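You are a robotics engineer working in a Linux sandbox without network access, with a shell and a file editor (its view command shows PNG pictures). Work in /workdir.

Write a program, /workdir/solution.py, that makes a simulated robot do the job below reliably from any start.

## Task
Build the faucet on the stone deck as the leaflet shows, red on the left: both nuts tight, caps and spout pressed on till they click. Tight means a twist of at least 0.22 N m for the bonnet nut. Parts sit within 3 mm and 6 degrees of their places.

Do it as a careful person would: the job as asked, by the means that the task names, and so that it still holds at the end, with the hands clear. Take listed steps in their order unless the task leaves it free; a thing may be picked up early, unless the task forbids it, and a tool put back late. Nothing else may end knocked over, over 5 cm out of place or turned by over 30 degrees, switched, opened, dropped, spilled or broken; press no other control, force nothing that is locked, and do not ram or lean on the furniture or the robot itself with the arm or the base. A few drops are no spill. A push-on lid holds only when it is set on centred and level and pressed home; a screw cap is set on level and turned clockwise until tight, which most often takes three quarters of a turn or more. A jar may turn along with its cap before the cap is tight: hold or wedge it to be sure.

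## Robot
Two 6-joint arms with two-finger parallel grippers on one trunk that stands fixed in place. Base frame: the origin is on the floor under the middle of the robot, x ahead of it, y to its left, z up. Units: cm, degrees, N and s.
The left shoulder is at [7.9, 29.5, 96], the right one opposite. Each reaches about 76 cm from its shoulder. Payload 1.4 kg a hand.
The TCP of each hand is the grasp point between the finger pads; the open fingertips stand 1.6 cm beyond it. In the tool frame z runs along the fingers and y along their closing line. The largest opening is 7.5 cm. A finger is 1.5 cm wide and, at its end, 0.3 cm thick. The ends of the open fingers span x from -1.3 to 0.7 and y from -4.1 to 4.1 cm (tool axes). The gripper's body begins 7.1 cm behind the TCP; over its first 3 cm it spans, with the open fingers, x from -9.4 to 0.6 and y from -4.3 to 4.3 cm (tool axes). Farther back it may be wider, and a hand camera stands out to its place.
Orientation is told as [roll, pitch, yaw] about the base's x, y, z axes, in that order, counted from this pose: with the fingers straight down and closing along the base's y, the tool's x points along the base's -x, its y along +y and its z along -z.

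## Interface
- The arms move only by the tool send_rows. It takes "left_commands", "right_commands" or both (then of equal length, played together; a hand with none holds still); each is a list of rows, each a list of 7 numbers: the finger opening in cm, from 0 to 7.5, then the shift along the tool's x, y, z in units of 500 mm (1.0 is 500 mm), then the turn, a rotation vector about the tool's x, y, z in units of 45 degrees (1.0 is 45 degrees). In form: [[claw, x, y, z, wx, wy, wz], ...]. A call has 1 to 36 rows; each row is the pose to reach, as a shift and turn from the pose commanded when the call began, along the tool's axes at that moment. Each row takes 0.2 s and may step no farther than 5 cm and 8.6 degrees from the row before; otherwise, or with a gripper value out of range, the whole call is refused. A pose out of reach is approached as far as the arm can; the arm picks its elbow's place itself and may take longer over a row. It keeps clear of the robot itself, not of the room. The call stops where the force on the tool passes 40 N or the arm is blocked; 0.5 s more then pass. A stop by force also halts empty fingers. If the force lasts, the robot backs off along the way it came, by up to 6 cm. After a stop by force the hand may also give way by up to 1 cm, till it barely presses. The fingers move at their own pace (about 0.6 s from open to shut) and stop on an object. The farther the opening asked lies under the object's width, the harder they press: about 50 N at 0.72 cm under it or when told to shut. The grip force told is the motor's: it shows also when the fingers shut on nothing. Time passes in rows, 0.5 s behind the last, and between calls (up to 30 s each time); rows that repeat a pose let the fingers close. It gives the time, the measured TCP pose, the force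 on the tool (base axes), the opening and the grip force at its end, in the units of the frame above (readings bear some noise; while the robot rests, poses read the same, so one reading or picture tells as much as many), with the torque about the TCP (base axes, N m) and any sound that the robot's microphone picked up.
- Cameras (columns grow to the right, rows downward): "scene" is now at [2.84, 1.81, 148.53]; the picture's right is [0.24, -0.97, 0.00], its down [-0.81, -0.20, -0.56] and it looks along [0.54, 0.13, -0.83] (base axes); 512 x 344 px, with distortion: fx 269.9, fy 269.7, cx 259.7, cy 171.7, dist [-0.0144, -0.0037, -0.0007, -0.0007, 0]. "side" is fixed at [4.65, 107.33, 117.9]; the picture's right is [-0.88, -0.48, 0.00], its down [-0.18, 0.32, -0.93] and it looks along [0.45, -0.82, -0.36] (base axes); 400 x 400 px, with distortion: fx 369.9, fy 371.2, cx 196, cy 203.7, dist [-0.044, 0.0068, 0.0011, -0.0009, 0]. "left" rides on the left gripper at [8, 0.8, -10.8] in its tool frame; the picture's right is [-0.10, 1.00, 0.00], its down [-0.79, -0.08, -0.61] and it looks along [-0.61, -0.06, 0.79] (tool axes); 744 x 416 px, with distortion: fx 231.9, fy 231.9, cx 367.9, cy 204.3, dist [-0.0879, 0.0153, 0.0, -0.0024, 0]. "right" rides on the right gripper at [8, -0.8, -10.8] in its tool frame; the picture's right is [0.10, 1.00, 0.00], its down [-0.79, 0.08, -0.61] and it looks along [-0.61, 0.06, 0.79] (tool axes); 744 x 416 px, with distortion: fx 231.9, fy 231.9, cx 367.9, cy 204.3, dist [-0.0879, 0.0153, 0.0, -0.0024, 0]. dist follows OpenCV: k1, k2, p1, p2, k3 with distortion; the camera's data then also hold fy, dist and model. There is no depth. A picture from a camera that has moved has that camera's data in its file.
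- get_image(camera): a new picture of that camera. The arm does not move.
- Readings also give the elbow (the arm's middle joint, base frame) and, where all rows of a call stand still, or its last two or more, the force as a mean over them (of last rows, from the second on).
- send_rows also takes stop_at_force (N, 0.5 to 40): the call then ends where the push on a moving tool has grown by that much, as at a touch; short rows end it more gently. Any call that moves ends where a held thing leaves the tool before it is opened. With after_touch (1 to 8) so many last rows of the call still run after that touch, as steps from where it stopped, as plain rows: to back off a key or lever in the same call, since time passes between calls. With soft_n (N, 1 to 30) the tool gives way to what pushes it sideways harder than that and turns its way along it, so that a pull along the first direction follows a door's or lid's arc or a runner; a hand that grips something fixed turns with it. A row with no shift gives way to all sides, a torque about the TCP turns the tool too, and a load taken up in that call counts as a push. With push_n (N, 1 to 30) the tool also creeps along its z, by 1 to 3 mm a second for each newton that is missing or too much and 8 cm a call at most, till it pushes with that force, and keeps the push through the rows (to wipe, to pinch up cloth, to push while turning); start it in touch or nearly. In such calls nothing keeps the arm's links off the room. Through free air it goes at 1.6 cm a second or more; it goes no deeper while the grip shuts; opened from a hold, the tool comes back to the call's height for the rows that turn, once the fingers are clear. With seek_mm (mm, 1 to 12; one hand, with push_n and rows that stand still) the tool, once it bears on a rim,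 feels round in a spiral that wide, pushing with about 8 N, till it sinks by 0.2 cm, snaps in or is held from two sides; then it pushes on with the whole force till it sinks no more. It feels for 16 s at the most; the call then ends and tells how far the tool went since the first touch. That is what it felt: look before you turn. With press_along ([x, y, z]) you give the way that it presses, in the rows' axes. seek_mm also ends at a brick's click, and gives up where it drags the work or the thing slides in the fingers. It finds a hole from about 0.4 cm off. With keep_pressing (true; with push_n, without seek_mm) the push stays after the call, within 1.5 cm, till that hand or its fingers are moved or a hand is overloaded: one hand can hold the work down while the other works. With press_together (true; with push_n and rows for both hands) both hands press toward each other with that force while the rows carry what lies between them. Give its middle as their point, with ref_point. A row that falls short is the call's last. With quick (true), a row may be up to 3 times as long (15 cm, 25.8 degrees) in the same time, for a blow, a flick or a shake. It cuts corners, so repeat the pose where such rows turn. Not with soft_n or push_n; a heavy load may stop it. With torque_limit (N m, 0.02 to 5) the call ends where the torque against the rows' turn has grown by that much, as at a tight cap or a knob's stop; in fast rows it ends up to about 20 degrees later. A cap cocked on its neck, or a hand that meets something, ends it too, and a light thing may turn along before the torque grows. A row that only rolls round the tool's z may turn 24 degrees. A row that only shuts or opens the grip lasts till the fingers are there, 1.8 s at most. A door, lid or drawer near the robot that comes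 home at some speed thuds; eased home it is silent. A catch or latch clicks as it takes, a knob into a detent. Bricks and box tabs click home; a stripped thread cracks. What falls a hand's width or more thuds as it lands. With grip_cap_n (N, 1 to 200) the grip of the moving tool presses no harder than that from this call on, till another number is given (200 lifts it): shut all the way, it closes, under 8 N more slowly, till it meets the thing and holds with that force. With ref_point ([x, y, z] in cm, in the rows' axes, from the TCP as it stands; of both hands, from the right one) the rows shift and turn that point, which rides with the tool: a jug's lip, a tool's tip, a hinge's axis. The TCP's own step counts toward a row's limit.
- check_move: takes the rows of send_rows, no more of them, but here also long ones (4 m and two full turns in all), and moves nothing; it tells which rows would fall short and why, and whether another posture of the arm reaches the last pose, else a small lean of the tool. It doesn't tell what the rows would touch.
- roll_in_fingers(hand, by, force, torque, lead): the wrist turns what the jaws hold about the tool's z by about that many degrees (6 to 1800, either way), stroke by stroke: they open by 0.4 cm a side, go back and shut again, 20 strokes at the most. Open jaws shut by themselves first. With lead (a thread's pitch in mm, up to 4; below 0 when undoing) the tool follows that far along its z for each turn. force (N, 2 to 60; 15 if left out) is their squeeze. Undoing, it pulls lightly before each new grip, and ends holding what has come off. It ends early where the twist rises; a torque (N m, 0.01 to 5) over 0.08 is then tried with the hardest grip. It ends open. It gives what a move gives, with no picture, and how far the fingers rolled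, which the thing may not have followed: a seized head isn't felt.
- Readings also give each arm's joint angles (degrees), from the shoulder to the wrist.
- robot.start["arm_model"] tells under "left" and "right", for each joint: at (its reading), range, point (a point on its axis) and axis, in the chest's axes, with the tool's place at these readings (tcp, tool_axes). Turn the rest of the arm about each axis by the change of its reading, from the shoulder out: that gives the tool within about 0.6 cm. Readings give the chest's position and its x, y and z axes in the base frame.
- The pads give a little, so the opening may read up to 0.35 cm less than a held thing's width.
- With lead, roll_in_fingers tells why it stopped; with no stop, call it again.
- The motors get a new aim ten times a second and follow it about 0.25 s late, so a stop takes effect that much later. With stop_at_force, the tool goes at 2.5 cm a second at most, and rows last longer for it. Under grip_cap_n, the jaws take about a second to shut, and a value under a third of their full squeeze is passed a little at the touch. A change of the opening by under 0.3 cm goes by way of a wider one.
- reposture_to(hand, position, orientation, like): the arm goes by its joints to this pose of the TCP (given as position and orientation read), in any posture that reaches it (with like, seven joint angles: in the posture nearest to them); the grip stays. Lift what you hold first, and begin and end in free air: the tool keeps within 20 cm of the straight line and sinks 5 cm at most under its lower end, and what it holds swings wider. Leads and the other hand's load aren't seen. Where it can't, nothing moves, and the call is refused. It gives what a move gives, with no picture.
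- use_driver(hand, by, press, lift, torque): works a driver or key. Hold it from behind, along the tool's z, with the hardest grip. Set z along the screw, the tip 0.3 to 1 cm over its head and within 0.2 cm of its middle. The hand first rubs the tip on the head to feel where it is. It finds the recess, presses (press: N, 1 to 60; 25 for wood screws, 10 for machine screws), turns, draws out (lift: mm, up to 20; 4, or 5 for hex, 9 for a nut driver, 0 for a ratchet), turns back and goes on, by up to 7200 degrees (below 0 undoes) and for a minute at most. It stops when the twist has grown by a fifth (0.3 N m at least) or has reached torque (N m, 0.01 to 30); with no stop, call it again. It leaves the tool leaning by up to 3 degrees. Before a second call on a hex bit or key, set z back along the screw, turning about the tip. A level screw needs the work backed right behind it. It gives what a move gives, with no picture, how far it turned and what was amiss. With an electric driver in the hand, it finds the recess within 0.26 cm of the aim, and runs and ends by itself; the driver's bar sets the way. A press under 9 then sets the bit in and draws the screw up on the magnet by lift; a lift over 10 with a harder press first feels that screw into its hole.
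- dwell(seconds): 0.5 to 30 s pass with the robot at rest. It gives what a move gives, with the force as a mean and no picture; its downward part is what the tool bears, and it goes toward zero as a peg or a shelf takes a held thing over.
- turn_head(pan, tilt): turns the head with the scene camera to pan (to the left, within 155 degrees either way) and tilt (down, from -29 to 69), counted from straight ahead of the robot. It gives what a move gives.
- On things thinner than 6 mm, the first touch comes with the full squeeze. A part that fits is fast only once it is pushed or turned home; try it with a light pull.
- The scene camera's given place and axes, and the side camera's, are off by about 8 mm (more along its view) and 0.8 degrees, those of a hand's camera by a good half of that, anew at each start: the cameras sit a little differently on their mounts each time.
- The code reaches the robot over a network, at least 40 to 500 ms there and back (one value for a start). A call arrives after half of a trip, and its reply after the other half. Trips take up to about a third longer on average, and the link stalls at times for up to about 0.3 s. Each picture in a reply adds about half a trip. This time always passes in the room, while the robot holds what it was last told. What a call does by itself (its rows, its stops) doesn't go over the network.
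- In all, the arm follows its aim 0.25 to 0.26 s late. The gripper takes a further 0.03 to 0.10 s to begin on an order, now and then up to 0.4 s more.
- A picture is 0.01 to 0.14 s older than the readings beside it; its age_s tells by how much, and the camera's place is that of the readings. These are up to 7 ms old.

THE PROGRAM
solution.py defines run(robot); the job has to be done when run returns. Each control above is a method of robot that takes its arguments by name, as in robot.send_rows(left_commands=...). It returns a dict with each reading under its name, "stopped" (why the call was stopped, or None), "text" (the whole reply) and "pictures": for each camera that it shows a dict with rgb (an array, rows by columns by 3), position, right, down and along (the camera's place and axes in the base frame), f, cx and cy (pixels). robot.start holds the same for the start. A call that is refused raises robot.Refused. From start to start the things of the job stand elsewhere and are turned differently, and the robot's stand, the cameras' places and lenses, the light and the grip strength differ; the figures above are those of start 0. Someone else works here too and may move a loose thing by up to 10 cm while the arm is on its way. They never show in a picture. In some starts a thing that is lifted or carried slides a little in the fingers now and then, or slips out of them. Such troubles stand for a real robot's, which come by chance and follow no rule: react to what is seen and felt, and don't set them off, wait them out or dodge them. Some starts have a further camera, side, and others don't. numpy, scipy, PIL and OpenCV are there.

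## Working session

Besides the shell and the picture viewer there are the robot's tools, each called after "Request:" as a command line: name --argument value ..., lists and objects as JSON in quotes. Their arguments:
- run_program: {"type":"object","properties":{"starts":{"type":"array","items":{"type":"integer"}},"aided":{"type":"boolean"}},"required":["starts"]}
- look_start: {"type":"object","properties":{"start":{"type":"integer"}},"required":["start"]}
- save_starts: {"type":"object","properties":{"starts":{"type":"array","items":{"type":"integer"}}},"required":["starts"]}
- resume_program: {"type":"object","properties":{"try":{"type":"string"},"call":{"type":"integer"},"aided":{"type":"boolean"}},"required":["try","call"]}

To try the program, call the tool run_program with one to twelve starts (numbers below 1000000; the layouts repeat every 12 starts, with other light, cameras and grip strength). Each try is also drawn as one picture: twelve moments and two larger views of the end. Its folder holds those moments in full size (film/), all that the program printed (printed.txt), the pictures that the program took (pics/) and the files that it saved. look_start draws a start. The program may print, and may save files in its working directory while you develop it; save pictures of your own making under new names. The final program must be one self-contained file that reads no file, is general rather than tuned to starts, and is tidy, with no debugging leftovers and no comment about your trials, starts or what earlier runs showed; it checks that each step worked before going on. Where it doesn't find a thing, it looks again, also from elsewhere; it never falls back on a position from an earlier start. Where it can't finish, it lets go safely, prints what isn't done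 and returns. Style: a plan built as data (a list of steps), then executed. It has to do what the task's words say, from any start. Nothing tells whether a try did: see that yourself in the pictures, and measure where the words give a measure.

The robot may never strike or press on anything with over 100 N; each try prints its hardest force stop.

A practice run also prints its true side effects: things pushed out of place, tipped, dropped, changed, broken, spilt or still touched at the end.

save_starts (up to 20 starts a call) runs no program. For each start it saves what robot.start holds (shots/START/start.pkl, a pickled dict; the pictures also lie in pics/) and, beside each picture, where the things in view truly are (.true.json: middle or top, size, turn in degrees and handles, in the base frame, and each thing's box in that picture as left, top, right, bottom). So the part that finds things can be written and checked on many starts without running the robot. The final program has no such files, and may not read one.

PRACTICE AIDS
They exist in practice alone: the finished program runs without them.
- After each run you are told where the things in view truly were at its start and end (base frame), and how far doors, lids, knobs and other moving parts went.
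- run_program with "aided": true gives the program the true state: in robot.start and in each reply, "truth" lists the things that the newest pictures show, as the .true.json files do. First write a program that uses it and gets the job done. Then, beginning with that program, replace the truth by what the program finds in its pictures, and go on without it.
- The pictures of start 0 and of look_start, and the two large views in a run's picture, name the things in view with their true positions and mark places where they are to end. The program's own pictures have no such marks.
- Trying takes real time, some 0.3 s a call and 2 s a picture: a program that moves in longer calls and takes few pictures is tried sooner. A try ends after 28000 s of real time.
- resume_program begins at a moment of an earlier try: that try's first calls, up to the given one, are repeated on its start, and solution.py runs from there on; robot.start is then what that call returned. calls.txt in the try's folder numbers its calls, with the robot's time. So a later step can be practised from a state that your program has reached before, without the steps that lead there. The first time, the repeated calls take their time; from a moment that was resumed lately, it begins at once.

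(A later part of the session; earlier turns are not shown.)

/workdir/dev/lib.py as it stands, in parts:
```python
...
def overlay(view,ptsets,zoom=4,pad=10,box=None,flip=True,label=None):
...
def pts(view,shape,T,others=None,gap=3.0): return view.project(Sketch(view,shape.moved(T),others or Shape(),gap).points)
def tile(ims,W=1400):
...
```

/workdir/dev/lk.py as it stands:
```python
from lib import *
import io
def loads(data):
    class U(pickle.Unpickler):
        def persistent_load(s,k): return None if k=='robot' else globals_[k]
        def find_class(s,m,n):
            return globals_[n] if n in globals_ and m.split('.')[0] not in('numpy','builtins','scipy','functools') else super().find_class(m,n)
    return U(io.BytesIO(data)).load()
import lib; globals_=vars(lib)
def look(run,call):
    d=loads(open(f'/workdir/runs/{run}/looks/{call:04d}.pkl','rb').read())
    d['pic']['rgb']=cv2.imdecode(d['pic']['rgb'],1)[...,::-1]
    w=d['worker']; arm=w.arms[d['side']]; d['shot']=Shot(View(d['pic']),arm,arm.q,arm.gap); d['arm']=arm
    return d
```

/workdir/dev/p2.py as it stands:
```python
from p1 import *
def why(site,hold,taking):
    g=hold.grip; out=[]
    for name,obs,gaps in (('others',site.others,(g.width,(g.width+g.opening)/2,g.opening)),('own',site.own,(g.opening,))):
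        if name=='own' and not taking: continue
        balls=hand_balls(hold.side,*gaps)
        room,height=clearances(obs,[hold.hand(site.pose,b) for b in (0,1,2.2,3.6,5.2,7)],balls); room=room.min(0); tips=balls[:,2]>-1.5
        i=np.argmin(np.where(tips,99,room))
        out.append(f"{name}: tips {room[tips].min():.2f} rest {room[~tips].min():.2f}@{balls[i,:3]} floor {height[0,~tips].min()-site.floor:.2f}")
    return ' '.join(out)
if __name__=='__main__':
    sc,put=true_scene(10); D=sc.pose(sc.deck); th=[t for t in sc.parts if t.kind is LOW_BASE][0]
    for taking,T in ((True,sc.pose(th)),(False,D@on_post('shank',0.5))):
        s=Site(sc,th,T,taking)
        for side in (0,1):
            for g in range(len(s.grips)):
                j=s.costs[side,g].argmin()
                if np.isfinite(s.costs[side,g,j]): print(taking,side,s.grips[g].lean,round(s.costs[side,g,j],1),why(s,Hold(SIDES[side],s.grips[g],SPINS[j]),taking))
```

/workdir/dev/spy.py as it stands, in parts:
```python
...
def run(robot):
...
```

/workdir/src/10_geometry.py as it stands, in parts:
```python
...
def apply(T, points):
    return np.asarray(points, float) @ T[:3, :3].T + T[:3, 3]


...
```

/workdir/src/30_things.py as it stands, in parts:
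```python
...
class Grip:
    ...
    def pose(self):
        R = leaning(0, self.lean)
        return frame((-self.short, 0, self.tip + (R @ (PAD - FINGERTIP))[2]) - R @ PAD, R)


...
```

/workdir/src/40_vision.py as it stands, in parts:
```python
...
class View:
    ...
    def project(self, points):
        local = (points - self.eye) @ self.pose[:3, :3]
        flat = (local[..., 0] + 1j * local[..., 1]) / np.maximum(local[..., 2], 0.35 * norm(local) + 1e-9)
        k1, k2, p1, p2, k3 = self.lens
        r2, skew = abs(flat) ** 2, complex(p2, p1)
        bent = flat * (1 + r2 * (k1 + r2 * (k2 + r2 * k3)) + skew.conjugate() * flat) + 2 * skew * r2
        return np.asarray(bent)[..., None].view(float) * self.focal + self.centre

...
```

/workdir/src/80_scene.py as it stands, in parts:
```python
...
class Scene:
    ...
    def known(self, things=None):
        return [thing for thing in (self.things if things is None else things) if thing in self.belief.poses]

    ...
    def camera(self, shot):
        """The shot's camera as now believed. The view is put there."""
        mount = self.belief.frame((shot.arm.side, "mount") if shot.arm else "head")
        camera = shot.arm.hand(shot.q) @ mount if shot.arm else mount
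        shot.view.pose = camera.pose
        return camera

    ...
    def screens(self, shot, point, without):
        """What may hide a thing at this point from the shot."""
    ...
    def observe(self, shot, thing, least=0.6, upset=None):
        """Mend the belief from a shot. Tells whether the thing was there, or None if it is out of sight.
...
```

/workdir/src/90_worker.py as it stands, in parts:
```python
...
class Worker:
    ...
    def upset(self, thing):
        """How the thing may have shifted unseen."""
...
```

```bash
cd /workdir; cat src/40_vision.py; cat src/20_shapes.py
```

```text
# ----------------------------------------------------------------------------------------------
# Vision: shapes are matched to pictures by their edges and their paints.
# ----------------------------------------------------------------------------------------------

def ramp(value, none, full):
    return np.clip((value - none) / (full - none), 0, 1)


WOOD = np.array([228, 188, 137])
# Steel mirrors what is around it, so its entry tells what cannot be steel and counts against a match.
PAINTS = {
    DARK: lambda r, g, b: ramp(np.maximum(np.maximum(r, g), b), 130, 60),
    RED: lambda r, g, b: ramp(r / g, 1.6, 2.3),
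    BLUE: lambda r, g, b: ramp(b / np.maximum(r, g), 1.15, 1.5),
    BRASS: lambda r, g, b: ramp(b / g, 0.7, 0.5) * ramp(r / g, 1.9, 1.6),
    WHITE: lambda r, g, b: ramp(np.minimum(b, r), 170, 205),
    SKY: lambda r, g, b: ramp(b / r, 0.85, 1.0),
    STEEL: lambda r, g, b: np.maximum(ramp(np.maximum(r, b), 110, 60), ramp(np.minimum(b / g, np.minimum(g / r, r / b)), 0.65, 0.45)),
}


def sample(image, uv, how=cv2.INTER_LINEAR):
    return cv2.remap(image, uv.astype(np.float32), None, how, borderMode=cv2.BORDER_REPLICATE)


class View:
    """A picture with its camera."""
    BINS, MARGIN = 8, 72

    def __init__(self, picture):
        u, _, vt = np.linalg.svd(np.array([picture["right"], picture["down"], picture["along"]], float).T)
        self.pose = frame(picture["position"], u @ vt)
        self.focal = np.array([picture["f"], picture.get("fy", picture["f"])], float)
        self.centre = np.array([picture["cx"], picture["cy"]], float)
        self.lens = [float(k) for k in picture.get("dist", np.zeros(5))]
        self.rgb = np.asarray(picture["rgb"], np.uint8)
        self.size = np.array(self.rgb.shape[1::-1])

    def halved(self):
        small = object.__new__(View)
        small.pose, small.lens, small.rgb = self.pose, self.lens, cv2.pyrDown(self.rgb)
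        small.focal, small.centre, small.size = self.focal / 2, self.centre / 2, np.array(small.rgb.shape[1::-1])
        return small

    @property
    def eye(self):
        return self.pose[:3, 3]

    def project(self, points):
        local = (points - self.eye) @ self.pose[:3, :3]
        flat = (local[..., 0] + 1j * local[..., 1]) / np.maximum(local[..., 2], 0.35 * norm(local) + 1e-9)
        k1, k2, p1, p2, k3 = self.lens
        r2, skew = abs(flat) ** 2, complex(p2, p1)
        bent = flat * (1 + r2 * (k1 + r2 * (k2 + r2 * k3)) + skew.conjugate() * flat) + 2 * skew * r2
        return np.asarray(bent)[..., None].view(float) * self.focal + self.centre

    def jacobian(self, points):
        """Pixels per cm of each point's shift: n x 2 x 3."""
        uv = self.project(points[:, None] + 0.01 * np.eye(4, 3))
        return (uv[:, :3] - uv[:, 3:]).transpose(0, 2, 1) * 100

    def shows(self, points, margin=3):
        uv = self.project(points)
        return ((uv > margin) & (uv < self.size - 1 - margin)).all(-1)

    def exposed(self):
        """The picture with its brightness and colour cast evened out by the wood of the bench."""
        pixels = self.rgb[::3, ::3].reshape(-1, 3).astype(float)
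        r, g, b = pixels.T
        bright = max(np.percentile(r, 90), 100)
        wood = (r > 0.7 * bright) & (abs(b - 0.55 * r) < 0.25 * r) & (abs(g - 0.79 * r) < 0.19 * r)
        return self.rgb * np.float32(WOOD / np.median(pixels[wood], axis=0) if wood.mean() > 0.05 else 235 / bright)

    @cached_property
    def signal(self):
        """Brightness and two colour differences, scaled so that edges of each count alike."""
        return cv2.transform(np.sqrt(self.exposed() + 20), 22 * np.array([[0.33, 0.34, 0.33], [1, -1, 0], [0.45, 0.45, -0.9]]))

    @cached_property
    def maps(self):
        """How well each pixel shows an edge across each direction, then each paint: 0 to 255."""
        smooth = cv2.GaussianBlur(self.signal, (0, 0), 0.6)
        gx, gy = (cv2.Sobel(smooth, cv2.CV_32F, *order, scale=0.125) for order in ((1, 0), (0, 1)))
        xx, xy, yy = (cv2.transform(a * b, np.ones((1, 3))) for a, b in ((gx, gx), (gx, gy), (gy, gy)))
        strength, even, odd = np.sqrt(xx + yy), xx - yy, 2 * xy
        scale = 1 / ((cv2.magnitude(even, odd) * strength + 1e-3) * (strength + 2.5 + 0.6 * cv2.blur(strength, (9, 9))))
        maps = [np.maximum(even * math.cos(phi) + odd * math.sin(phi), 0) ** 2 * scale
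                for phi in np.arange(self.BINS) * 2 * math.pi / self.BINS]
        colours = cv2.split(cv2.GaussianBlur(self.exposed(), (0, 0), 0.6) + np.float32(8))
        maps += [paint(*colours) for paint in PAINTS.values()]
        return np.array([np.pad(cv2.convertScaleAbs(image, alpha=255), self.MARGIN) for image in maps])


class Sketch:
    """What a view would show of a shape: edge points and painted points, less those hidden."""

    def __init__(self, view, shape, others=Shape(), gap_px=3.0):
        points, directions = shape.edges(view.eye, gap_px / view.focal[0])
        patches, paints = shape.patches(view.eye)
        spots, count = np.vstack([points, patches]), len(points)
        own = ~shape.hides(spots, view.eye)
        shown = own & view.shows(spots)
        shown[shown] = ~others.hides(spots[shown], view.eye)
        self.share = shown[:count].sum() / max(own[:count].sum(), 1)
        self.points, self.directions = points[shown[:count]], directions[shown[:count]]
        painted = {paint: patches[shown[count:] & (paints == paint)] for paint in set(paints)}
        self.painted = {paint: spots for paint, spots in painted.items() if len(spots) >= 3}

    def trace(self, view, move):
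        """The edge points after the move: in space, in the picture, and their normals there."""
        points, ahead = apply(move, [self.points, self.points + 0.02 * self.directions])
        uv, onward = view.project(np.array([points, ahead]))
        return points, uv, unit(onward - uv)[:, ::-1] * (1, -1)

    def scores(self, view, move, reach):
        """How well the sketch matches when it is moved and then slid by up to reach pixels."""
        _, uv, normals = self.trace(view, move)
        groups = [(np.round(np.arctan2(normals[:, 1], normals[:, 0]) / np.pi * view.BINS) % view.BINS, uv, 1.0)]
        for paint, points in self.painted.items():
            weight = -0.5 if paint == STEEL else 0.35 / len(self.painted.keys() - {STEEL})
            groups.append((view.BINS + paint, view.project(apply(move, points)), weight))
            if paint not in (DARK, STEEL):
                hull = cv2.convexHull(uv.astype(np.float32))[:, 0]
                groups.append((view.BINS + paint, hull + 2.5 * unit(hull - hull.mean(0)), -weight))
        layers = np.concatenate([np.zeros(len(spots)) + layer for layer, spots, _ in groups]).astype(int)
        weights = np.concatenate([np.full(len(spots), weight / len(spots) / 255, np.float32) for _, spots, weight in groups])
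        u, v = (np.vstack([spots for _, spots, _ in groups]).round().clip(0, view.size - 1) + view.MARGIN - reach).astype(int).T
        side = 2 * reach[1] + 1, 2 * reach[0] + 1
        windows = np.lib.stride_tricks.sliding_window_view(view.maps, side, axis=(1, 2))
        return (weights @ windows[layers, v, u].reshape(len(u), -1).astype(np.float32)).reshape(side)


@dataclass
class Match:
    pose: np.ndarray
    score: float = 0.0
    spread: np.ndarray = None
    share: float = 0.0


def edge_offsets(view, uv, normals, reach):
    """For each point: how far along its normal the nearest clear edge lies, and how clear it is."""
    steps = np.arange(-reach - 1, reach + 1.01, 0.5)
    line = uv[:, None] + steps[:, None] * normals[:, None]
    along = normals[:, None, ::-1] * (1, -1)
    lines = np.vstack([line - along, line, line + along])
    colours = sample(view.signal, lines, cv2.INTER_CUBIC).reshape(3, *line.shape[:2], 3).sum(0) / 3
    slope, steps = norm(colours[:, 2:] - colours[:, :-2]), steps[1:-1]
    left, here, right = slope[:, :-2], slope[:, 1:-1], slope[:, 2:]
    merit = (here >= left) * (here > right) * np.sqrt(here) * np.exp(-(steps[1:-1] / reach) ** 2)
    at = np.arange(len(uv)), merit.argmax(1)
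    fine = 0.25 * (left[at] - right[at]) / np.minimum(left[at] - 2 * here[at] + right[at], -1e-6)
    return steps[1:-1][at[1]] + fine.clip(-0.3, 0.3), (merit[at] > 0) * ramp(here[at], 2.0, 14.0)


def refine(view, sketch, start, guess, doubt, pivot, reaches):
    """Pull the sketch (drawn at the pose start) onto the picture's edges, held back by the guess."""
    pose, sure = start, np.linalg.inv(doubt)
    for reach in reaches:
        points, uv, normals = sketch.trace(view, pose @ inverse(start))
        offsets, clear = edge_offsets(view, uv, normals, reach)
        J = (normals[:, None] @ view.jacobian(points) @ step_jacobian(points - pivot))[:, 0]
        strayed, step = step_between(guess, pose, pivot), np.zeros(6)
        for _ in range(3):
            weight = clear / (1 + ((offsets - J @ step) / (0.3 * reach)) ** 2) * min(1.0, 60 / len(uv)) / 0.5 ** 2
            H = J.T @ (J * weight[:, None]) + sure
            step = np.linalg.solve(H, J.T @ (weight * offsets) - sure @ strayed)
        pose = nudged(pose, step, pivot)
    return pose, np.linalg.inv(H)


def locate(view, shape, guess, doubt, pivot, others=Shape()):
    """Find a shape near its guessed pose. doubt is the covariance of the guess about the pivot."""
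    sketch = Sketch(view, shape.moved(guess), others, 4.0)
    if len(sketch.points) < 10:
        return Match(guess, 0.0, doubt)
    each = view.jacobian(sketch.points) @ step_jacobian(sketch.points - pivot)
    J = each.mean(0)
    seen = J @ doubt @ J.T + np.eye(2)
    gain, sure = doubt @ J.T @ np.linalg.inv(seen), np.linalg.inv(doubt)
    reach = np.clip(3 * np.sqrt(np.diag(seen)), 3, 70).astype(int)
    slides = np.stack(np.meshgrid(*(np.arange(-r, r + 1) for r in reach)), axis=-1)
    cost = 0.008 * dot(slides @ np.linalg.inv(seen), slides)
    draws = np.random.default_rng(0).standard_normal((48, 6)) @ np.linalg.cholesky(doubt).T
    draws[0] = 0
    draws -= draws @ (gain @ J).T
    normals = sketch.trace(view, np.eye(4))[2]
    warp = np.std((normals[:, None] @ each)[:, 0] @ draws.T)
    found = []
    for step in draws[:math.ceil(8 * warp ** 2)]:
        scores = cv2.GaussianBlur(sketch.scores(view, nudged(np.eye(4), step, pivot), reach), (0, 0), 0.8) - cost
        found.append((scores.max(), step + gain @ slides.reshape(-1, 2)[scores.argmax()]))
    matches = []
    for _, step in sorted(found, key=lambda item: -item[0])[:3]:
        start = nudged(guess, step, pivot)
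        for reaches, gap in (((5, 3.5, 2.5), 4.0), ((2, 1.5, 1.5), 2.5)):
            sketch = Sketch(view, shape.moved(start), others, gap)
            if len(sketch.points) < 10:
                break
            drawn, (start, cov) = start, refine(view, sketch, start, guess, doubt, pivot, reaches)
        else:
            strayed = step_between(guess, start, pivot)
            score = sketch.scores(view, start @ inverse(drawn), np.zeros(2, int)).item()
            matches.append(Match(start, score - 0.002 * strayed @ sure @ strayed, cov, sketch.share))
    return max(matches, key=lambda match: match.score, default=Match(guess, 0.0, doubt))


# ----------------------------------------------------------------------------------------------
# Shapes: cones and convex blocks, for finding things in pictures and for keeping clear of them.
# ----------------------------------------------------------------------------------------------

BARE, DARK, RED, BLUE, BRASS, WHITE, SKY, STEEL = range(-1, 7)


def dealt(counts):
    """For items that are to get so many points each: each point's item, and its share of the way along it."""
    counts = counts.astype(int)
    item = np.repeat(np.arange(len(counts)), counts)
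    return item, ((np.arange(len(item)) - (np.cumsum(counts) - counts)[item] + 0.5) / counts[item])[:, None]


class Shape:
    """cones: rows of foot, axis, length, radius at the foot, slope, paint, whether the foot's and the head's
    rims show as edges, bore. blocks: the planes of each. lines: the ends of the blocks' edges that show.
    marks: rows of a point and the paint there."""

    def __init__(self, cones=(), blocks=(), lines=(), marks=()):
        self.cones, self.blocks = np.reshape(cones, (-1, 13)), list(blocks)
        self.lines, self.marks = np.reshape(lines, (-1, 2, 3)), np.reshape(marks, (-1, 4))
        self.foot, self.axis = self.cones[:, :3], self.cones[:, 3:6]
        self.length, self.radius, self.slope, self.paint, self.foot_rim, self.head_rim, self.bore = self.cones[:, 6:].T

    def __add__(self, other):
        return joined([self, other])

    def moved(self, T):
        cones = np.hstack([apply(T, self.foot), self.axis @ T[:3, :3].T, self.cones[:, 6:]])
        back = inverse(T) if self.blocks else None
        marks = np.hstack([apply(T, self.marks[:, :3]), self.marks[:, 3:]])
        return Shape(cones, [planes @ back for planes in self.blocks], apply(T, self.lines), marks)

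    @cached_property
    def planes(self):
        return np.vstack(self.blocks), np.cumsum([0] + [len(planes) for planes in self.blocks[:-1]])

    def facing(self, eye):
        """For each cone the direction across its axis toward the eye, and the one across both."""
        side = unit(cross(self.axis, eye - self.foot + (1e-5, 2e-5, 3e-5)))
        return cross(side, self.axis), side

    def edges(self, eye, angle):
        """Points on the rims, outlines and lines, about that angle (radians) apart, and the edges' directions."""
        front, side = self.facing(eye)
        gap = angle * norm(eye - self.foot)
        head, head_radius = self.foot + self.length[:, None] * self.axis, self.radius + self.slope * self.length
        radii = np.array([self.radius * self.foot_rim, head_radius * self.head_rim, self.bore])
        rim, share = dealt(((radii > 0) * 2 * np.maximum(3, np.round(np.pi * radii / gap))).ravel())
        cone, cos, sin = rim % max(len(gap), 1), np.cos(2 * np.pi * share), np.sin(2 * np.pi * share)
        points = [np.vstack([self.foot, head, head])[rim] + radii.ravel()[rim, None] * (cos * front[cone] + sin * side[cone])]
        directions = [cos * side[cone] - sin * front[cone]]

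        c = (self.radius + self.slope * dot(eye - self.foot, self.axis)) / np.maximum(dot(eye - self.foot, front), 1e-6)
        cone, share = dealt((abs(c) < 0.98) * np.round(self.length / gap))
        for sign in (-1, 1):
            radial = c[cone, None] * front[cone] + sign * np.sqrt(1 - c[cone, None] ** 2) * side[cone]
            directions.append(self.axis[cone] + self.slope[cone, None] * radial)
            points.append(self.foot[cone] + self.radius[cone, None] * radial + share * self.length[cone, None] * directions[-1])

        along = self.lines[:, 1] - self.lines[:, 0]
        line, share = dealt(np.maximum(1, np.round(norm(along) / norm(eye - self.lines.mean(1)) / angle / 3)))
        return np.vstack(points + [self.lines[line, 0] + share * along[line]]), unit(np.vstack(directions + [along[line]]))

    def patches(self, eye):
        """Points on the painted surfaces that face the eye and in the bores that it looks into, and their paints."""
        front, side = self.facing(eye)
        share = np.repeat([0.3, 0.7, 1.0, 1.0], [3, 3, 6, 6])
        phi = np.concatenate([[-0.6, 0.0, 0.6] * 2, np.arange(12) * np.pi / 3])[:, None]
        height = np.outer(self.length, share)
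        radius = self.radius[:, None] + self.slope[:, None] * height
        radius[:, 6:12], radius[:, 12:] = (radius[:, 6:12] + self.bore[:, None]) / 2, 0.4 * self.bore[:, None]
        points = (self.foot[:, None] + height[..., None] * self.axis[:, None]
                  + radius[..., None] * (np.cos(phi) * front[:, None] + np.sin(phi) * side[:, None]))
        looked_into = (self.bore > 0) & (dot(unit(eye - points[:, -1]), self.axis) > 0.2)
        paints = np.repeat(np.array([self.paint, np.where(looked_into, DARK, BARE)]).T, [12, 6], axis=1)
        return np.vstack([points[paints != BARE], self.marks[:, :3]]), np.append(paints[paints != BARE], self.marks[:, 3])

    @cached_property
    def skin(self):
        """Points all over the cones."""
        front, side = self.facing(np.array([97.0, 61.0, 13.0]))
        phi, height = np.arange(8)[:, None, None, None] * np.pi / 4, np.outer(np.linspace(0, 1, 4), self.length)[..., None]
        radius = self.radius[:, None] + self.slope[:, None] * height
        return (self.foot + height * self.axis + radius * (np.cos(phi) * front + np.sin(phi) * side)).reshape(-1, 3)

    def distance(self, points):
        """Roughly how far each point lies outside the shape."""
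        h = points @ self.axis.T - dot(self.foot, self.axis)
        r2 = dot(points, points)[..., None] - 2 * points @ self.foot.T + dot(self.foot, self.foot) - h * h
        across = np.sqrt(np.maximum(r2, 0)) - self.radius - self.slope * np.clip(h, 0, self.length)
        along = np.maximum(-h, h - self.length)
        gap = np.where((across > 0) & (along > 0), np.hypot(across, along), np.maximum(across, along)).min(-1, initial=99.0)
        if self.blocks:
            planes, starts = self.planes
            gap = np.minimum(gap, np.maximum.reduceat(points @ planes[:, :3].T + planes[:, 3], starts, axis=-1).min(-1))
        return gap

    def hides(self, points, eye, skin=0.015):
        """Which of the points the shape hides from the eye."""
        ray, hidden = eye - points, np.zeros(len(points), bool)
        if len(self.cones):
            h, dh = points @ self.axis.T - dot(self.foot, self.axis), ray @ self.axis.T + 1e-9
            enters, leaves = (skin - h) / dh, (self.length - skin - h) / dh
            t0, t1 = np.maximum(np.minimum(enters, leaves), 0), np.minimum(np.maximum(enters, leaves), 1)
            r, dr = self.radius - skin + self.slope * h, self.slope * dh
            a = dot(ray, ray)[:, None] - dh * dh - dr * dr
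            b = dot(points, ray)[:, None] - ray @ self.foot.T - h * dh - r * dr
            c = dot(points, points)[:, None] - 2 * points @ self.foot.T + dot(self.foot, self.foot) - h * h - r * r
            t = np.array([t0, t1, np.minimum(np.maximum(-b / np.maximum(a, 1e-9), t0), t1)])
            hidden = ((((a * t + 2 * b) * t + c).min(0) < 0) & (t0 < t1)).any(1)
        if self.blocks and len(points):
            planes, starts = self.planes
            rate = ray @ planes[:, :3].T + 1e-9
            t = -(points @ planes[:, :3].T + planes[:, 3] + skin) / rate
            enters = np.maximum.reduceat(np.where(rate < 0, np.maximum(t, 0), 0), starts, axis=1)
            hidden |= (enters < np.minimum.reduceat(np.where(rate > 0, np.minimum(t, 1), 1), starts, axis=1)).any(1)
        return hidden


def joined(shapes):
    return Shape(np.vstack([shape.cones for shape in shapes]), [planes for shape in shapes for planes in shape.blocks],
                 np.vstack([shape.lines for shape in shapes]), np.vstack([shape.marks for shape in shapes]))


def cone(a, b, ra, rb, paint=BARE, rims="", bore=0.0):
    """A cut cone from a to b. rims names the circles that show as edges: f for the foot's, h for the head's."""
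    along = np.subtract(b, a)
    return Shape([*a, *unit(along), norm(along), ra, (rb - ra) / norm(along), paint, "f" in rims, "h" in rims, bore])


def lathe(*rows):
    """A turned part from rows of (from z, to z, radius there, radius here, paint, rims, bore)."""
    return joined([cone(Z * z0, Z * z1, *rest) for z0, z1, *rest in rows])


def tube(path, radius):
    return joined([cone(a, b, radius, radius) for a, b in zip(path, path[1:])])


def block(corners, lines=()):
    """The convex hull of the corners. lines are the pairs of them that show as edges."""
    corners = np.array(corners, float)
    return Shape(blocks=[np.unique(ConvexHull(corners).equations.round(5), axis=0)], lines=[corners[list(pair)] for pair in lines])


def box(lo, hi, shown=False):
    lines = [(i, i | bit) for i in range(8) for bit in (1, 2, 4) if shown and not i & bit]
    return block(list(itertools.product(*zip(lo, hi))), lines)


def painted(half, height, paint):
    """Marks all over a level rectangle."""
    return Shape(marks=[(*half * share, height, paint) for share in itertools.product((-0.8, -0.3, 0.3, 0.8), repeat=2)])
```

```bash
cd /workdir/dev; cat > g3.py <<'E'
from lk import *
def show(run,c,zoom=3,half=(62,60),dots=True):
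    d=look(run,c); v=d['shot'].view; w=d['worker']; sc=w.scene
    things=sc.known(d['things']); main=things[-1]
    for t in things: sc.observe(d['shot'],t,upset=w.upset(t))
    sc.camera(d['shot']); P=[]
    for t in things[::-1]:
        T=sc.pose(t); P.append(pts(v,t.shape,T,sc.screens(d['shot'],T[:3,3],t)))
    u=v.project(apply(sc.pose(main),Z*main.kind.height*0.3))
    return overlay(v,P if dots else [],zoom,box=np.r_[u-half,u+half],label=f'{run[-2:]}:{c}')
if __name__=='__main__':
    ims=[show(f'{sys.argv[1]}_start{a.split(":")[0]}',int(a.split(':')[1])) for a in sys.argv[2:]]
    cv2.imwrite('/tmp/a.png',tile(ims,1500))
E
python3 g3.py 014 0:704 0:710 0:757 0:762 0:767 0:850 2:305 2:322
```

```text
(no output)
```

View /tmp/a.png

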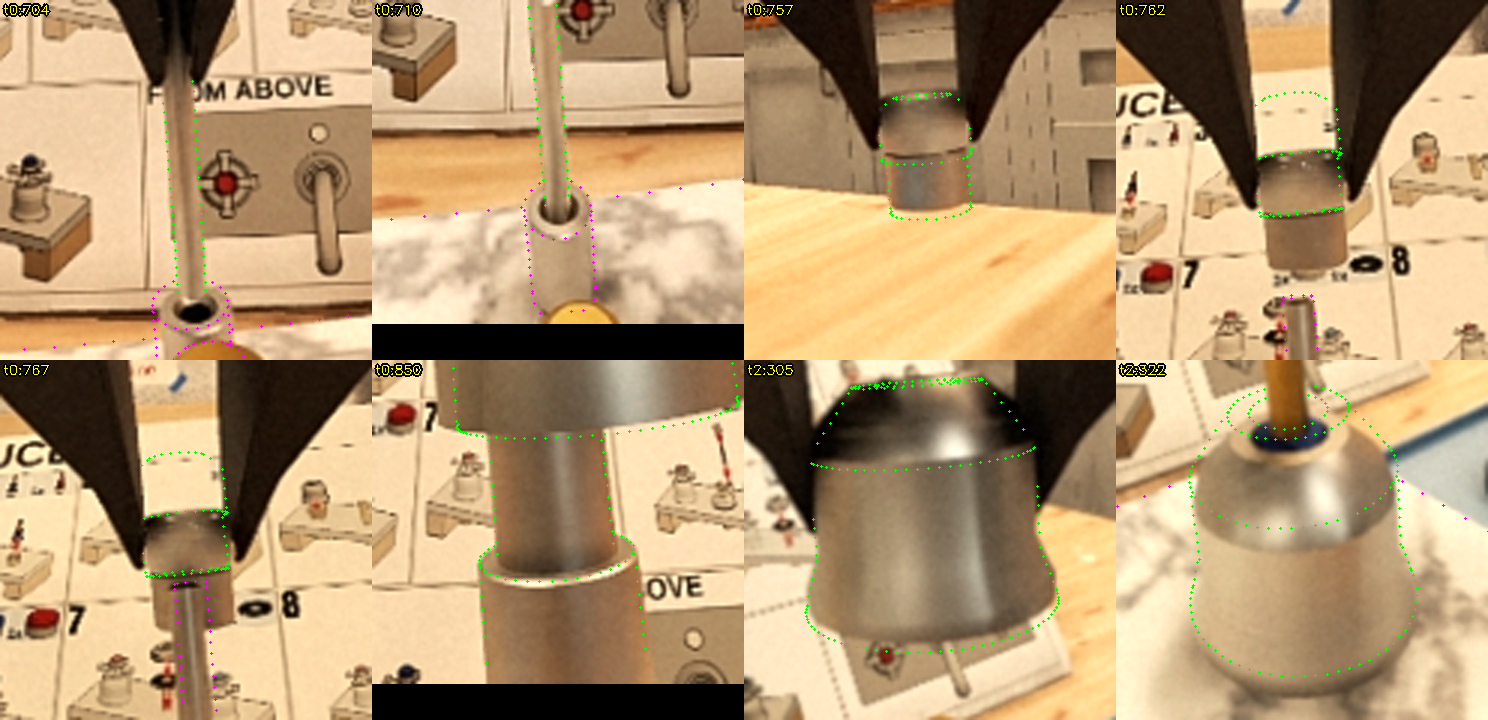

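```bash
cd /workdir/dev; cat p4.py p1.py; python3 p4.py 1 11 2>&1 | tail -3
```

```text
from p2 import *
def top(n,S=4):
    sc,put=true_scene(n); lo,hi=np.array([28,-50]),np.array([92,68]); im=np.full((int((hi[0]-lo[0])*S),int((hi[1]-lo[1])*S),3),255,np.uint8)
    uv=lambda p:(int((hi[1]-p[1])*S),int((hi[0]-p[0])*S))
    for s in SIDES:
        for r in (60,70): cv2.circle(im,uv(SHOULDER[s]),r*S,(200,200,255) if s=='left' else (255,200,200),1)
    for t in sc.known():
        T=sc.pose(t)
        if t.kind.large:
            h=TRAY_HALF if t.kind is TRAY else np.array([6.45,15.95])
            cv2.polylines(im,[np.array([uv(apply(T,(*(h*s),0))) for s in ((1,1),(1,-1),(-1,-1),(-1,1))])],True,(150,150,0) if t.kind is TRAY else (0,0,0),1)
            if t.kind is DECK:
                for p in POSTS.values(): cv2.circle(im,uv(apply(T,(*p,0))),S,(0,0,0),1)
        else:
            cv2.circle(im,uv(T[:3,3]),int(t.kind.radius*S),(0,0,200),1); 
            if t.kind is SPOUT: cv2.line(im,uv(T[:3,3]),uv(apply(T,(-8.3,0,0))),(0,0,200),2)
            cv2.putText(im,''.join(w[0] for w in t.kind.name.split()),np.array(uv(T[:3,3]))+(4,-4),0,0.33,(0,0,0),1)
    cv2.putText(im,str(n),(5,20),0,0.7,(0,0,0),2); return im
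cv2.imwrite('/workdir/v/top.png',tile([top(n) for n in map(int,sys.argv[1:])],1450))
from e1 import *
ORDER=[(RED_CARTRIDGE,'hot',0),(BLUE_CARTRIDGE,'cold',0),(NUT,'hot',1.4),(NUT,'cold',1.4),(TALL_BASE,'hot',0),(TALL_BASE,'cold',0),(HANDLE,'hot',4.8),(HANDLE,'cold',4.8),(RED_CAP,'hot',7),(BLUE_CAP,'cold',7),(GASKET,'shank',0.0),(LOW_BASE,'shank',0.5),(ROD,'guide',0),(ROD_CAP,'guide',8.4),(SPOUT,'shank',2.6)]
def true_scene(n):
    path=f'/workdir/dev/cache_{n}.pkl'
    if not os.path.exists(path):
        sc,head,shots,arms=setup(n)
        for s in shots: sc.calibrate(s)
        sc.find([sc.deck],[head]+shots); sc.find(sc.trays,[head]+shots); sc.find(sc.rings+[t for t in sc.parts if t.kind in (GASKET,ROD,NUT)],[head]+shots); G=gauge(sc,n)
        pickle.dump([[G@sc.pose(t) for t in sc.known(ts)] for ts in (sc.trays,sc.rings)],open(path,'wb'))
    sc=Scene(); trays,rings=pickle.load(open(path,'rb')); put=lambda t,T:sc.belief.assign(t,sc.belief.fixed(T),spread(0.1,0.1))
    for t,T in list(zip(sc.trays,trays))+list(zip(sc.rings,rings)): put(t,T)
    for name,T in truth_of(n): put([t for t in sc.things if t.kind.name==name and t not in sc.belief.poses][0],T)
    return sc,put
def desc(h,T):
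    H=h.hand(T); q,sp=solve(h.side,H); return f"{h.side[0].upper()}{h.grip.lean}/{sp:.1f}/{wrap(hand_yaw(H)-heading(outward(h.side,T[:3,3]))):.0f}"+('z' if h.head_on else '')
def dry(n,sc=None,put=None):
    if sc is None: sc,put=true_scene(n)
    D=sc.pose(sc.deck); out=[]; t0=time.process_time()
    for kind,post,h in ORDER:
        S=SEATS[kind]; seat=D@on_post(post,h+kind.raised); other=(D@on_post('cold',0))[:3,3]
        th=min([t for t in sc.parts if t.kind is kind and not t.clicked],key=lambda t:norm(sc.foot(t)-seat[:3,3])-norm(sc.foot(t)-other)); txt=''.join(w[0] for w in kind.name.split())+':'
        for k in range(3):
            leg=plan_leg(sc,th,seat,S.entry+1-S.height-kind.raised)
            if leg is None: txt+='NONE'; break
            T=seat if leg.spot is None else frame(leg.spot)
            if leg.cost>9 or leg.spot is not None or k: txt+=f"{desc(leg.take,sc.pose(th))}>{desc(leg.put,T)}({leg.cost:.0f}) "
            if th.on_stand: sc.empty_stands+=kind.stand.moved(sc.pose(th)); th.on_stand=False
            put(th,T@upright(0,leg.put.spin-leg.take.spin))
            if leg.spot is None: break
        if kind is NUT:
            hold,a=plan_stroke(sc,th,-1000); txt+=f"turn {desc(hold,sc.pose(th))} {a:.0f}" if hold else 'NOTURN'
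        if kind is SPOUT and leg:
            for k in range(5):
                err=wrap(heading(seat[:3,0])-heading(sc.pose(th)[:3,0]))
                if abs(err)<2: break
                hold,a=plan_stroke(sc,th,err); txt+=f" swivel {desc(hold,sc.pose(th))} {a:.0f}" if hold else 'NOTURN'
                put(th,sc.pose(th)@upright(0,a))
        if th.on_stand: sc.empty_stands+=kind.stand.moved(sc.pose(th)); th.on_stand=False
        put(th,D@on_post(post,h)); th.clicked=True
        if not txt.endswith(':'): out.append(txt.strip())
    print(n,f'cpu {time.process_time()-t0:.0f} |',' | '.join(out),flush=True)
if __name__=='__main__':
    for n in map(int,sys.argv[1:]): dry(n)
```

View /workdir/v/top.png

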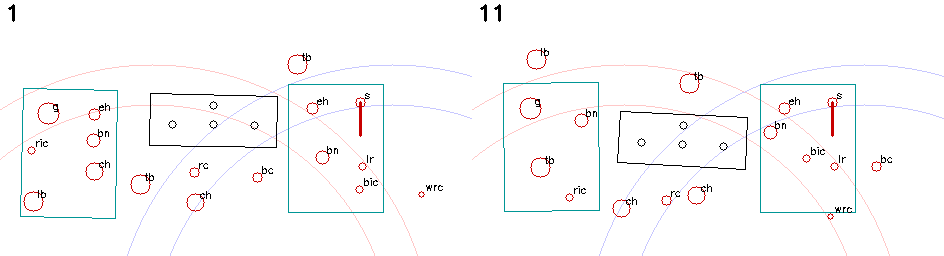

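```bash
cd /workdir; cat src/10_geometry.py | sed -n 1,116p; cat src/60_belief.py | sed -n 1,77p
```

```text
import itertools
import math
from dataclasses import dataclass, replace
from functools import cached_property, lru_cache

import cv2
import numpy as np
from scipy.spatial import ConvexHull
from scipy.spatial.transform import Rotation

cv2.setNumThreads(1)

# ----------------------------------------------------------------------------------------------
# Geometry. Lengths are in cm, angles in degrees, poses are 4 x 4 matrices.
# ----------------------------------------------------------------------------------------------

X, Y, Z = np.eye(3)


def dot(a, b):
    return np.einsum("...i,...i", a, b)


def cross(a, b):
    return a[..., [1, 2, 0]] * b[..., [2, 0, 1]] - a[..., [2, 0, 1]] * b[..., [1, 2, 0]]


def norm(v):
    return np.sqrt(dot(v, v))


def unit(v):
    v = np.asarray(v, float)
    return v / np.maximum(norm(v), 1e-9)[..., None]


def wrap(angle, period=360.0):
    return (angle + period / 2) % period - period / 2


def angle_between(a, b):
    return math.degrees(math.atan2(norm(cross(a, b)), a @ b))


def heading(v):
    return math.degrees(math.atan2(v[1], v[0]))


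def turn(vector):
    return cv2.Rodrigues(np.radians(np.array(vector, float)))[0]


def turn_of(R):
    return Rotation.from_matrix(R).as_rotvec(degrees=True)


def turn_onto(a, b):
    """The smallest rotation that takes direction a to direction b."""
    return turn(unit(cross(a, b)) * angle_between(a, b))


def frame(p=(0, 0, 0), R=np.eye(3)):
    T = np.eye(4)
    T[:3, :3], T[:3, 3] = R, p
    return T


def upright(p, yaw=0.0):
    return frame(p, turn(Z * yaw))


def inverse(T):
    return frame(-T[:3, :3].T @ T[:3, 3], T[:3, :3].T)


def apply(T, points):
    return np.asarray(points, float) @ T[:3, :3].T + T[:3, 3]


def shifted(T, shift):
    return frame(T[:3, 3] + shift, T[:3, :3])


def swung(T, R, pivot):
    return frame(pivot + R @ (T[:3, 3] - pivot), R @ T[:3, :3])


def nudged(T, step, pivot):
    """T turned by step[3:] about the pivot and shifted by step[:3]."""
    return shifted(swung(T, turn(step[3:]), pivot), step[:3])


def step_between(A, B, pivot):
    """The step that nudges A into B."""
    D = B @ inverse(A)
    return np.r_[apply(D, pivot) - pivot, turn_of(D[:3, :3])]


def line(A, B, gap=2.5):
    """Poses along the straight way from A to B, without A."""
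    step = step_between(A, B, A[:3, 3])
    count = math.ceil(max(norm(step[:3]) / gap, norm(step[3:]) / 8) + 1e-6)
    return [nudged(A, step * k / count, A[:3, 3]) for k in range(1, count + 1)]


def step_jacobian(arms):
    """How points at these offsets from the pivot move with a step: n x 3 x 6."""
    spin = np.radians(cross(np.eye(3), arms[:, None])).transpose(0, 2, 1)
    return np.concatenate([np.broadcast_to(np.eye(3), spin.shape), spin], axis=2)


def spread(shift, tilt, R=np.eye(3)):
    """Covariance of a step from its standard deviations along the axes R."""
    cov = np.zeros((6, 6))
    cov[:3, :3], cov[3:, 3:] = R * np.square(shift) @ R.T, R * np.square(tilt) @ R.T
    return cov


# ----------------------------------------------------------------------------------------------
# Belief: one Kalman filter over the arms' errors, the cameras' mounts and the poses of things.
# ----------------------------------------------------------------------------------------------

def carry(T):
    """Turns a step about the origin of the frame T into one about the origin that T is given from."""
    R = T[:3, :3]
    return np.block([[R, np.radians(cross(T[:3, 3], R.T).T)], [np.zeros((3, 3)), R]])


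@dataclass
class Estimate:
    """A pose, and its step about the origin for an error in each unknown."""
    pose: np.ndarray
    sway: np.ndarray

    def __matmul__(self, other):
        if isinstance(other, Estimate):
            return Estimate(self.pose @ other.pose, self.sway + carry(self.pose) @ other.sway)
        return Estimate(self.pose @ other, self.sway)

    def inverse(self):
        back = inverse(self.pose)
        return Estimate(back, -carry(back) @ self.sway)

    def about(self, pivot):
        return carry(frame(-pivot)) @ self.sway


class Belief:
    """Each name stands for six unknowns: a pose, or one number for each joint."""

    def __init__(self, names):
        self.slots = {name: slice(6 * i, 6 * i + 6) for i, name in enumerate(names)}
        self.mean, self.cov = np.zeros(6 * len(names)), np.zeros((6 * len(names),) * 2)
        self.poses = {}

    def pick(self, name):
        return np.eye(len(self.mean))[self.slots[name]]

    def fixed(self, pose):
        return Estimate(pose, np.zeros((6, len(self.mean))))

    def frame(self, name):
        return Estimate(self.poses[name], carry(frame(self.poses[name][:3, 3])) @ self.pick(name))

    def doubt(self, estimate, pivot):
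        return estimate.about(pivot) @ self.cov @ estimate.about(pivot).T

    def blur(self, name, noise):
        self.cov[self.slots[name], self.slots[name]] += noise

    def fade(self, name, keep, sigma):
        """Forget part of what is known of these unknowns."""
        slot = self.slots[name]
        self.mean[slot] *= keep
        self.cov[slot] *= keep
        self.cov[:, slot] *= keep
        self.blur(name, np.diag((1 - keep ** 2) * sigma ** 2 * np.ones(6)))

    def assign(self, name, estimate, noise):
        change = np.eye(len(self.mean))
        change[self.slots[name]] = estimate.about(estimate.pose[:3, 3])
        self.poses[name], self.cov = estimate.pose, change @ self.cov @ change.T
        self.blur(name, noise)

    def learn(self, H, before, step, after):
        """A measurement moved H by step, and narrowed its covariance from before to after."""
        gain = self.cov @ H.T @ np.linalg.inv(before)
        self.cov = self.cov - gain @ (before - after) @ gain.T
        self.cov = (self.cov + self.cov.T) / 2
        change = gain @ step
        self.mean += change
        for name, pose in self.poses.items():
            self.poses[name] = nudged(pose, change[self.slots[name]], pose[:3, 3])
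```

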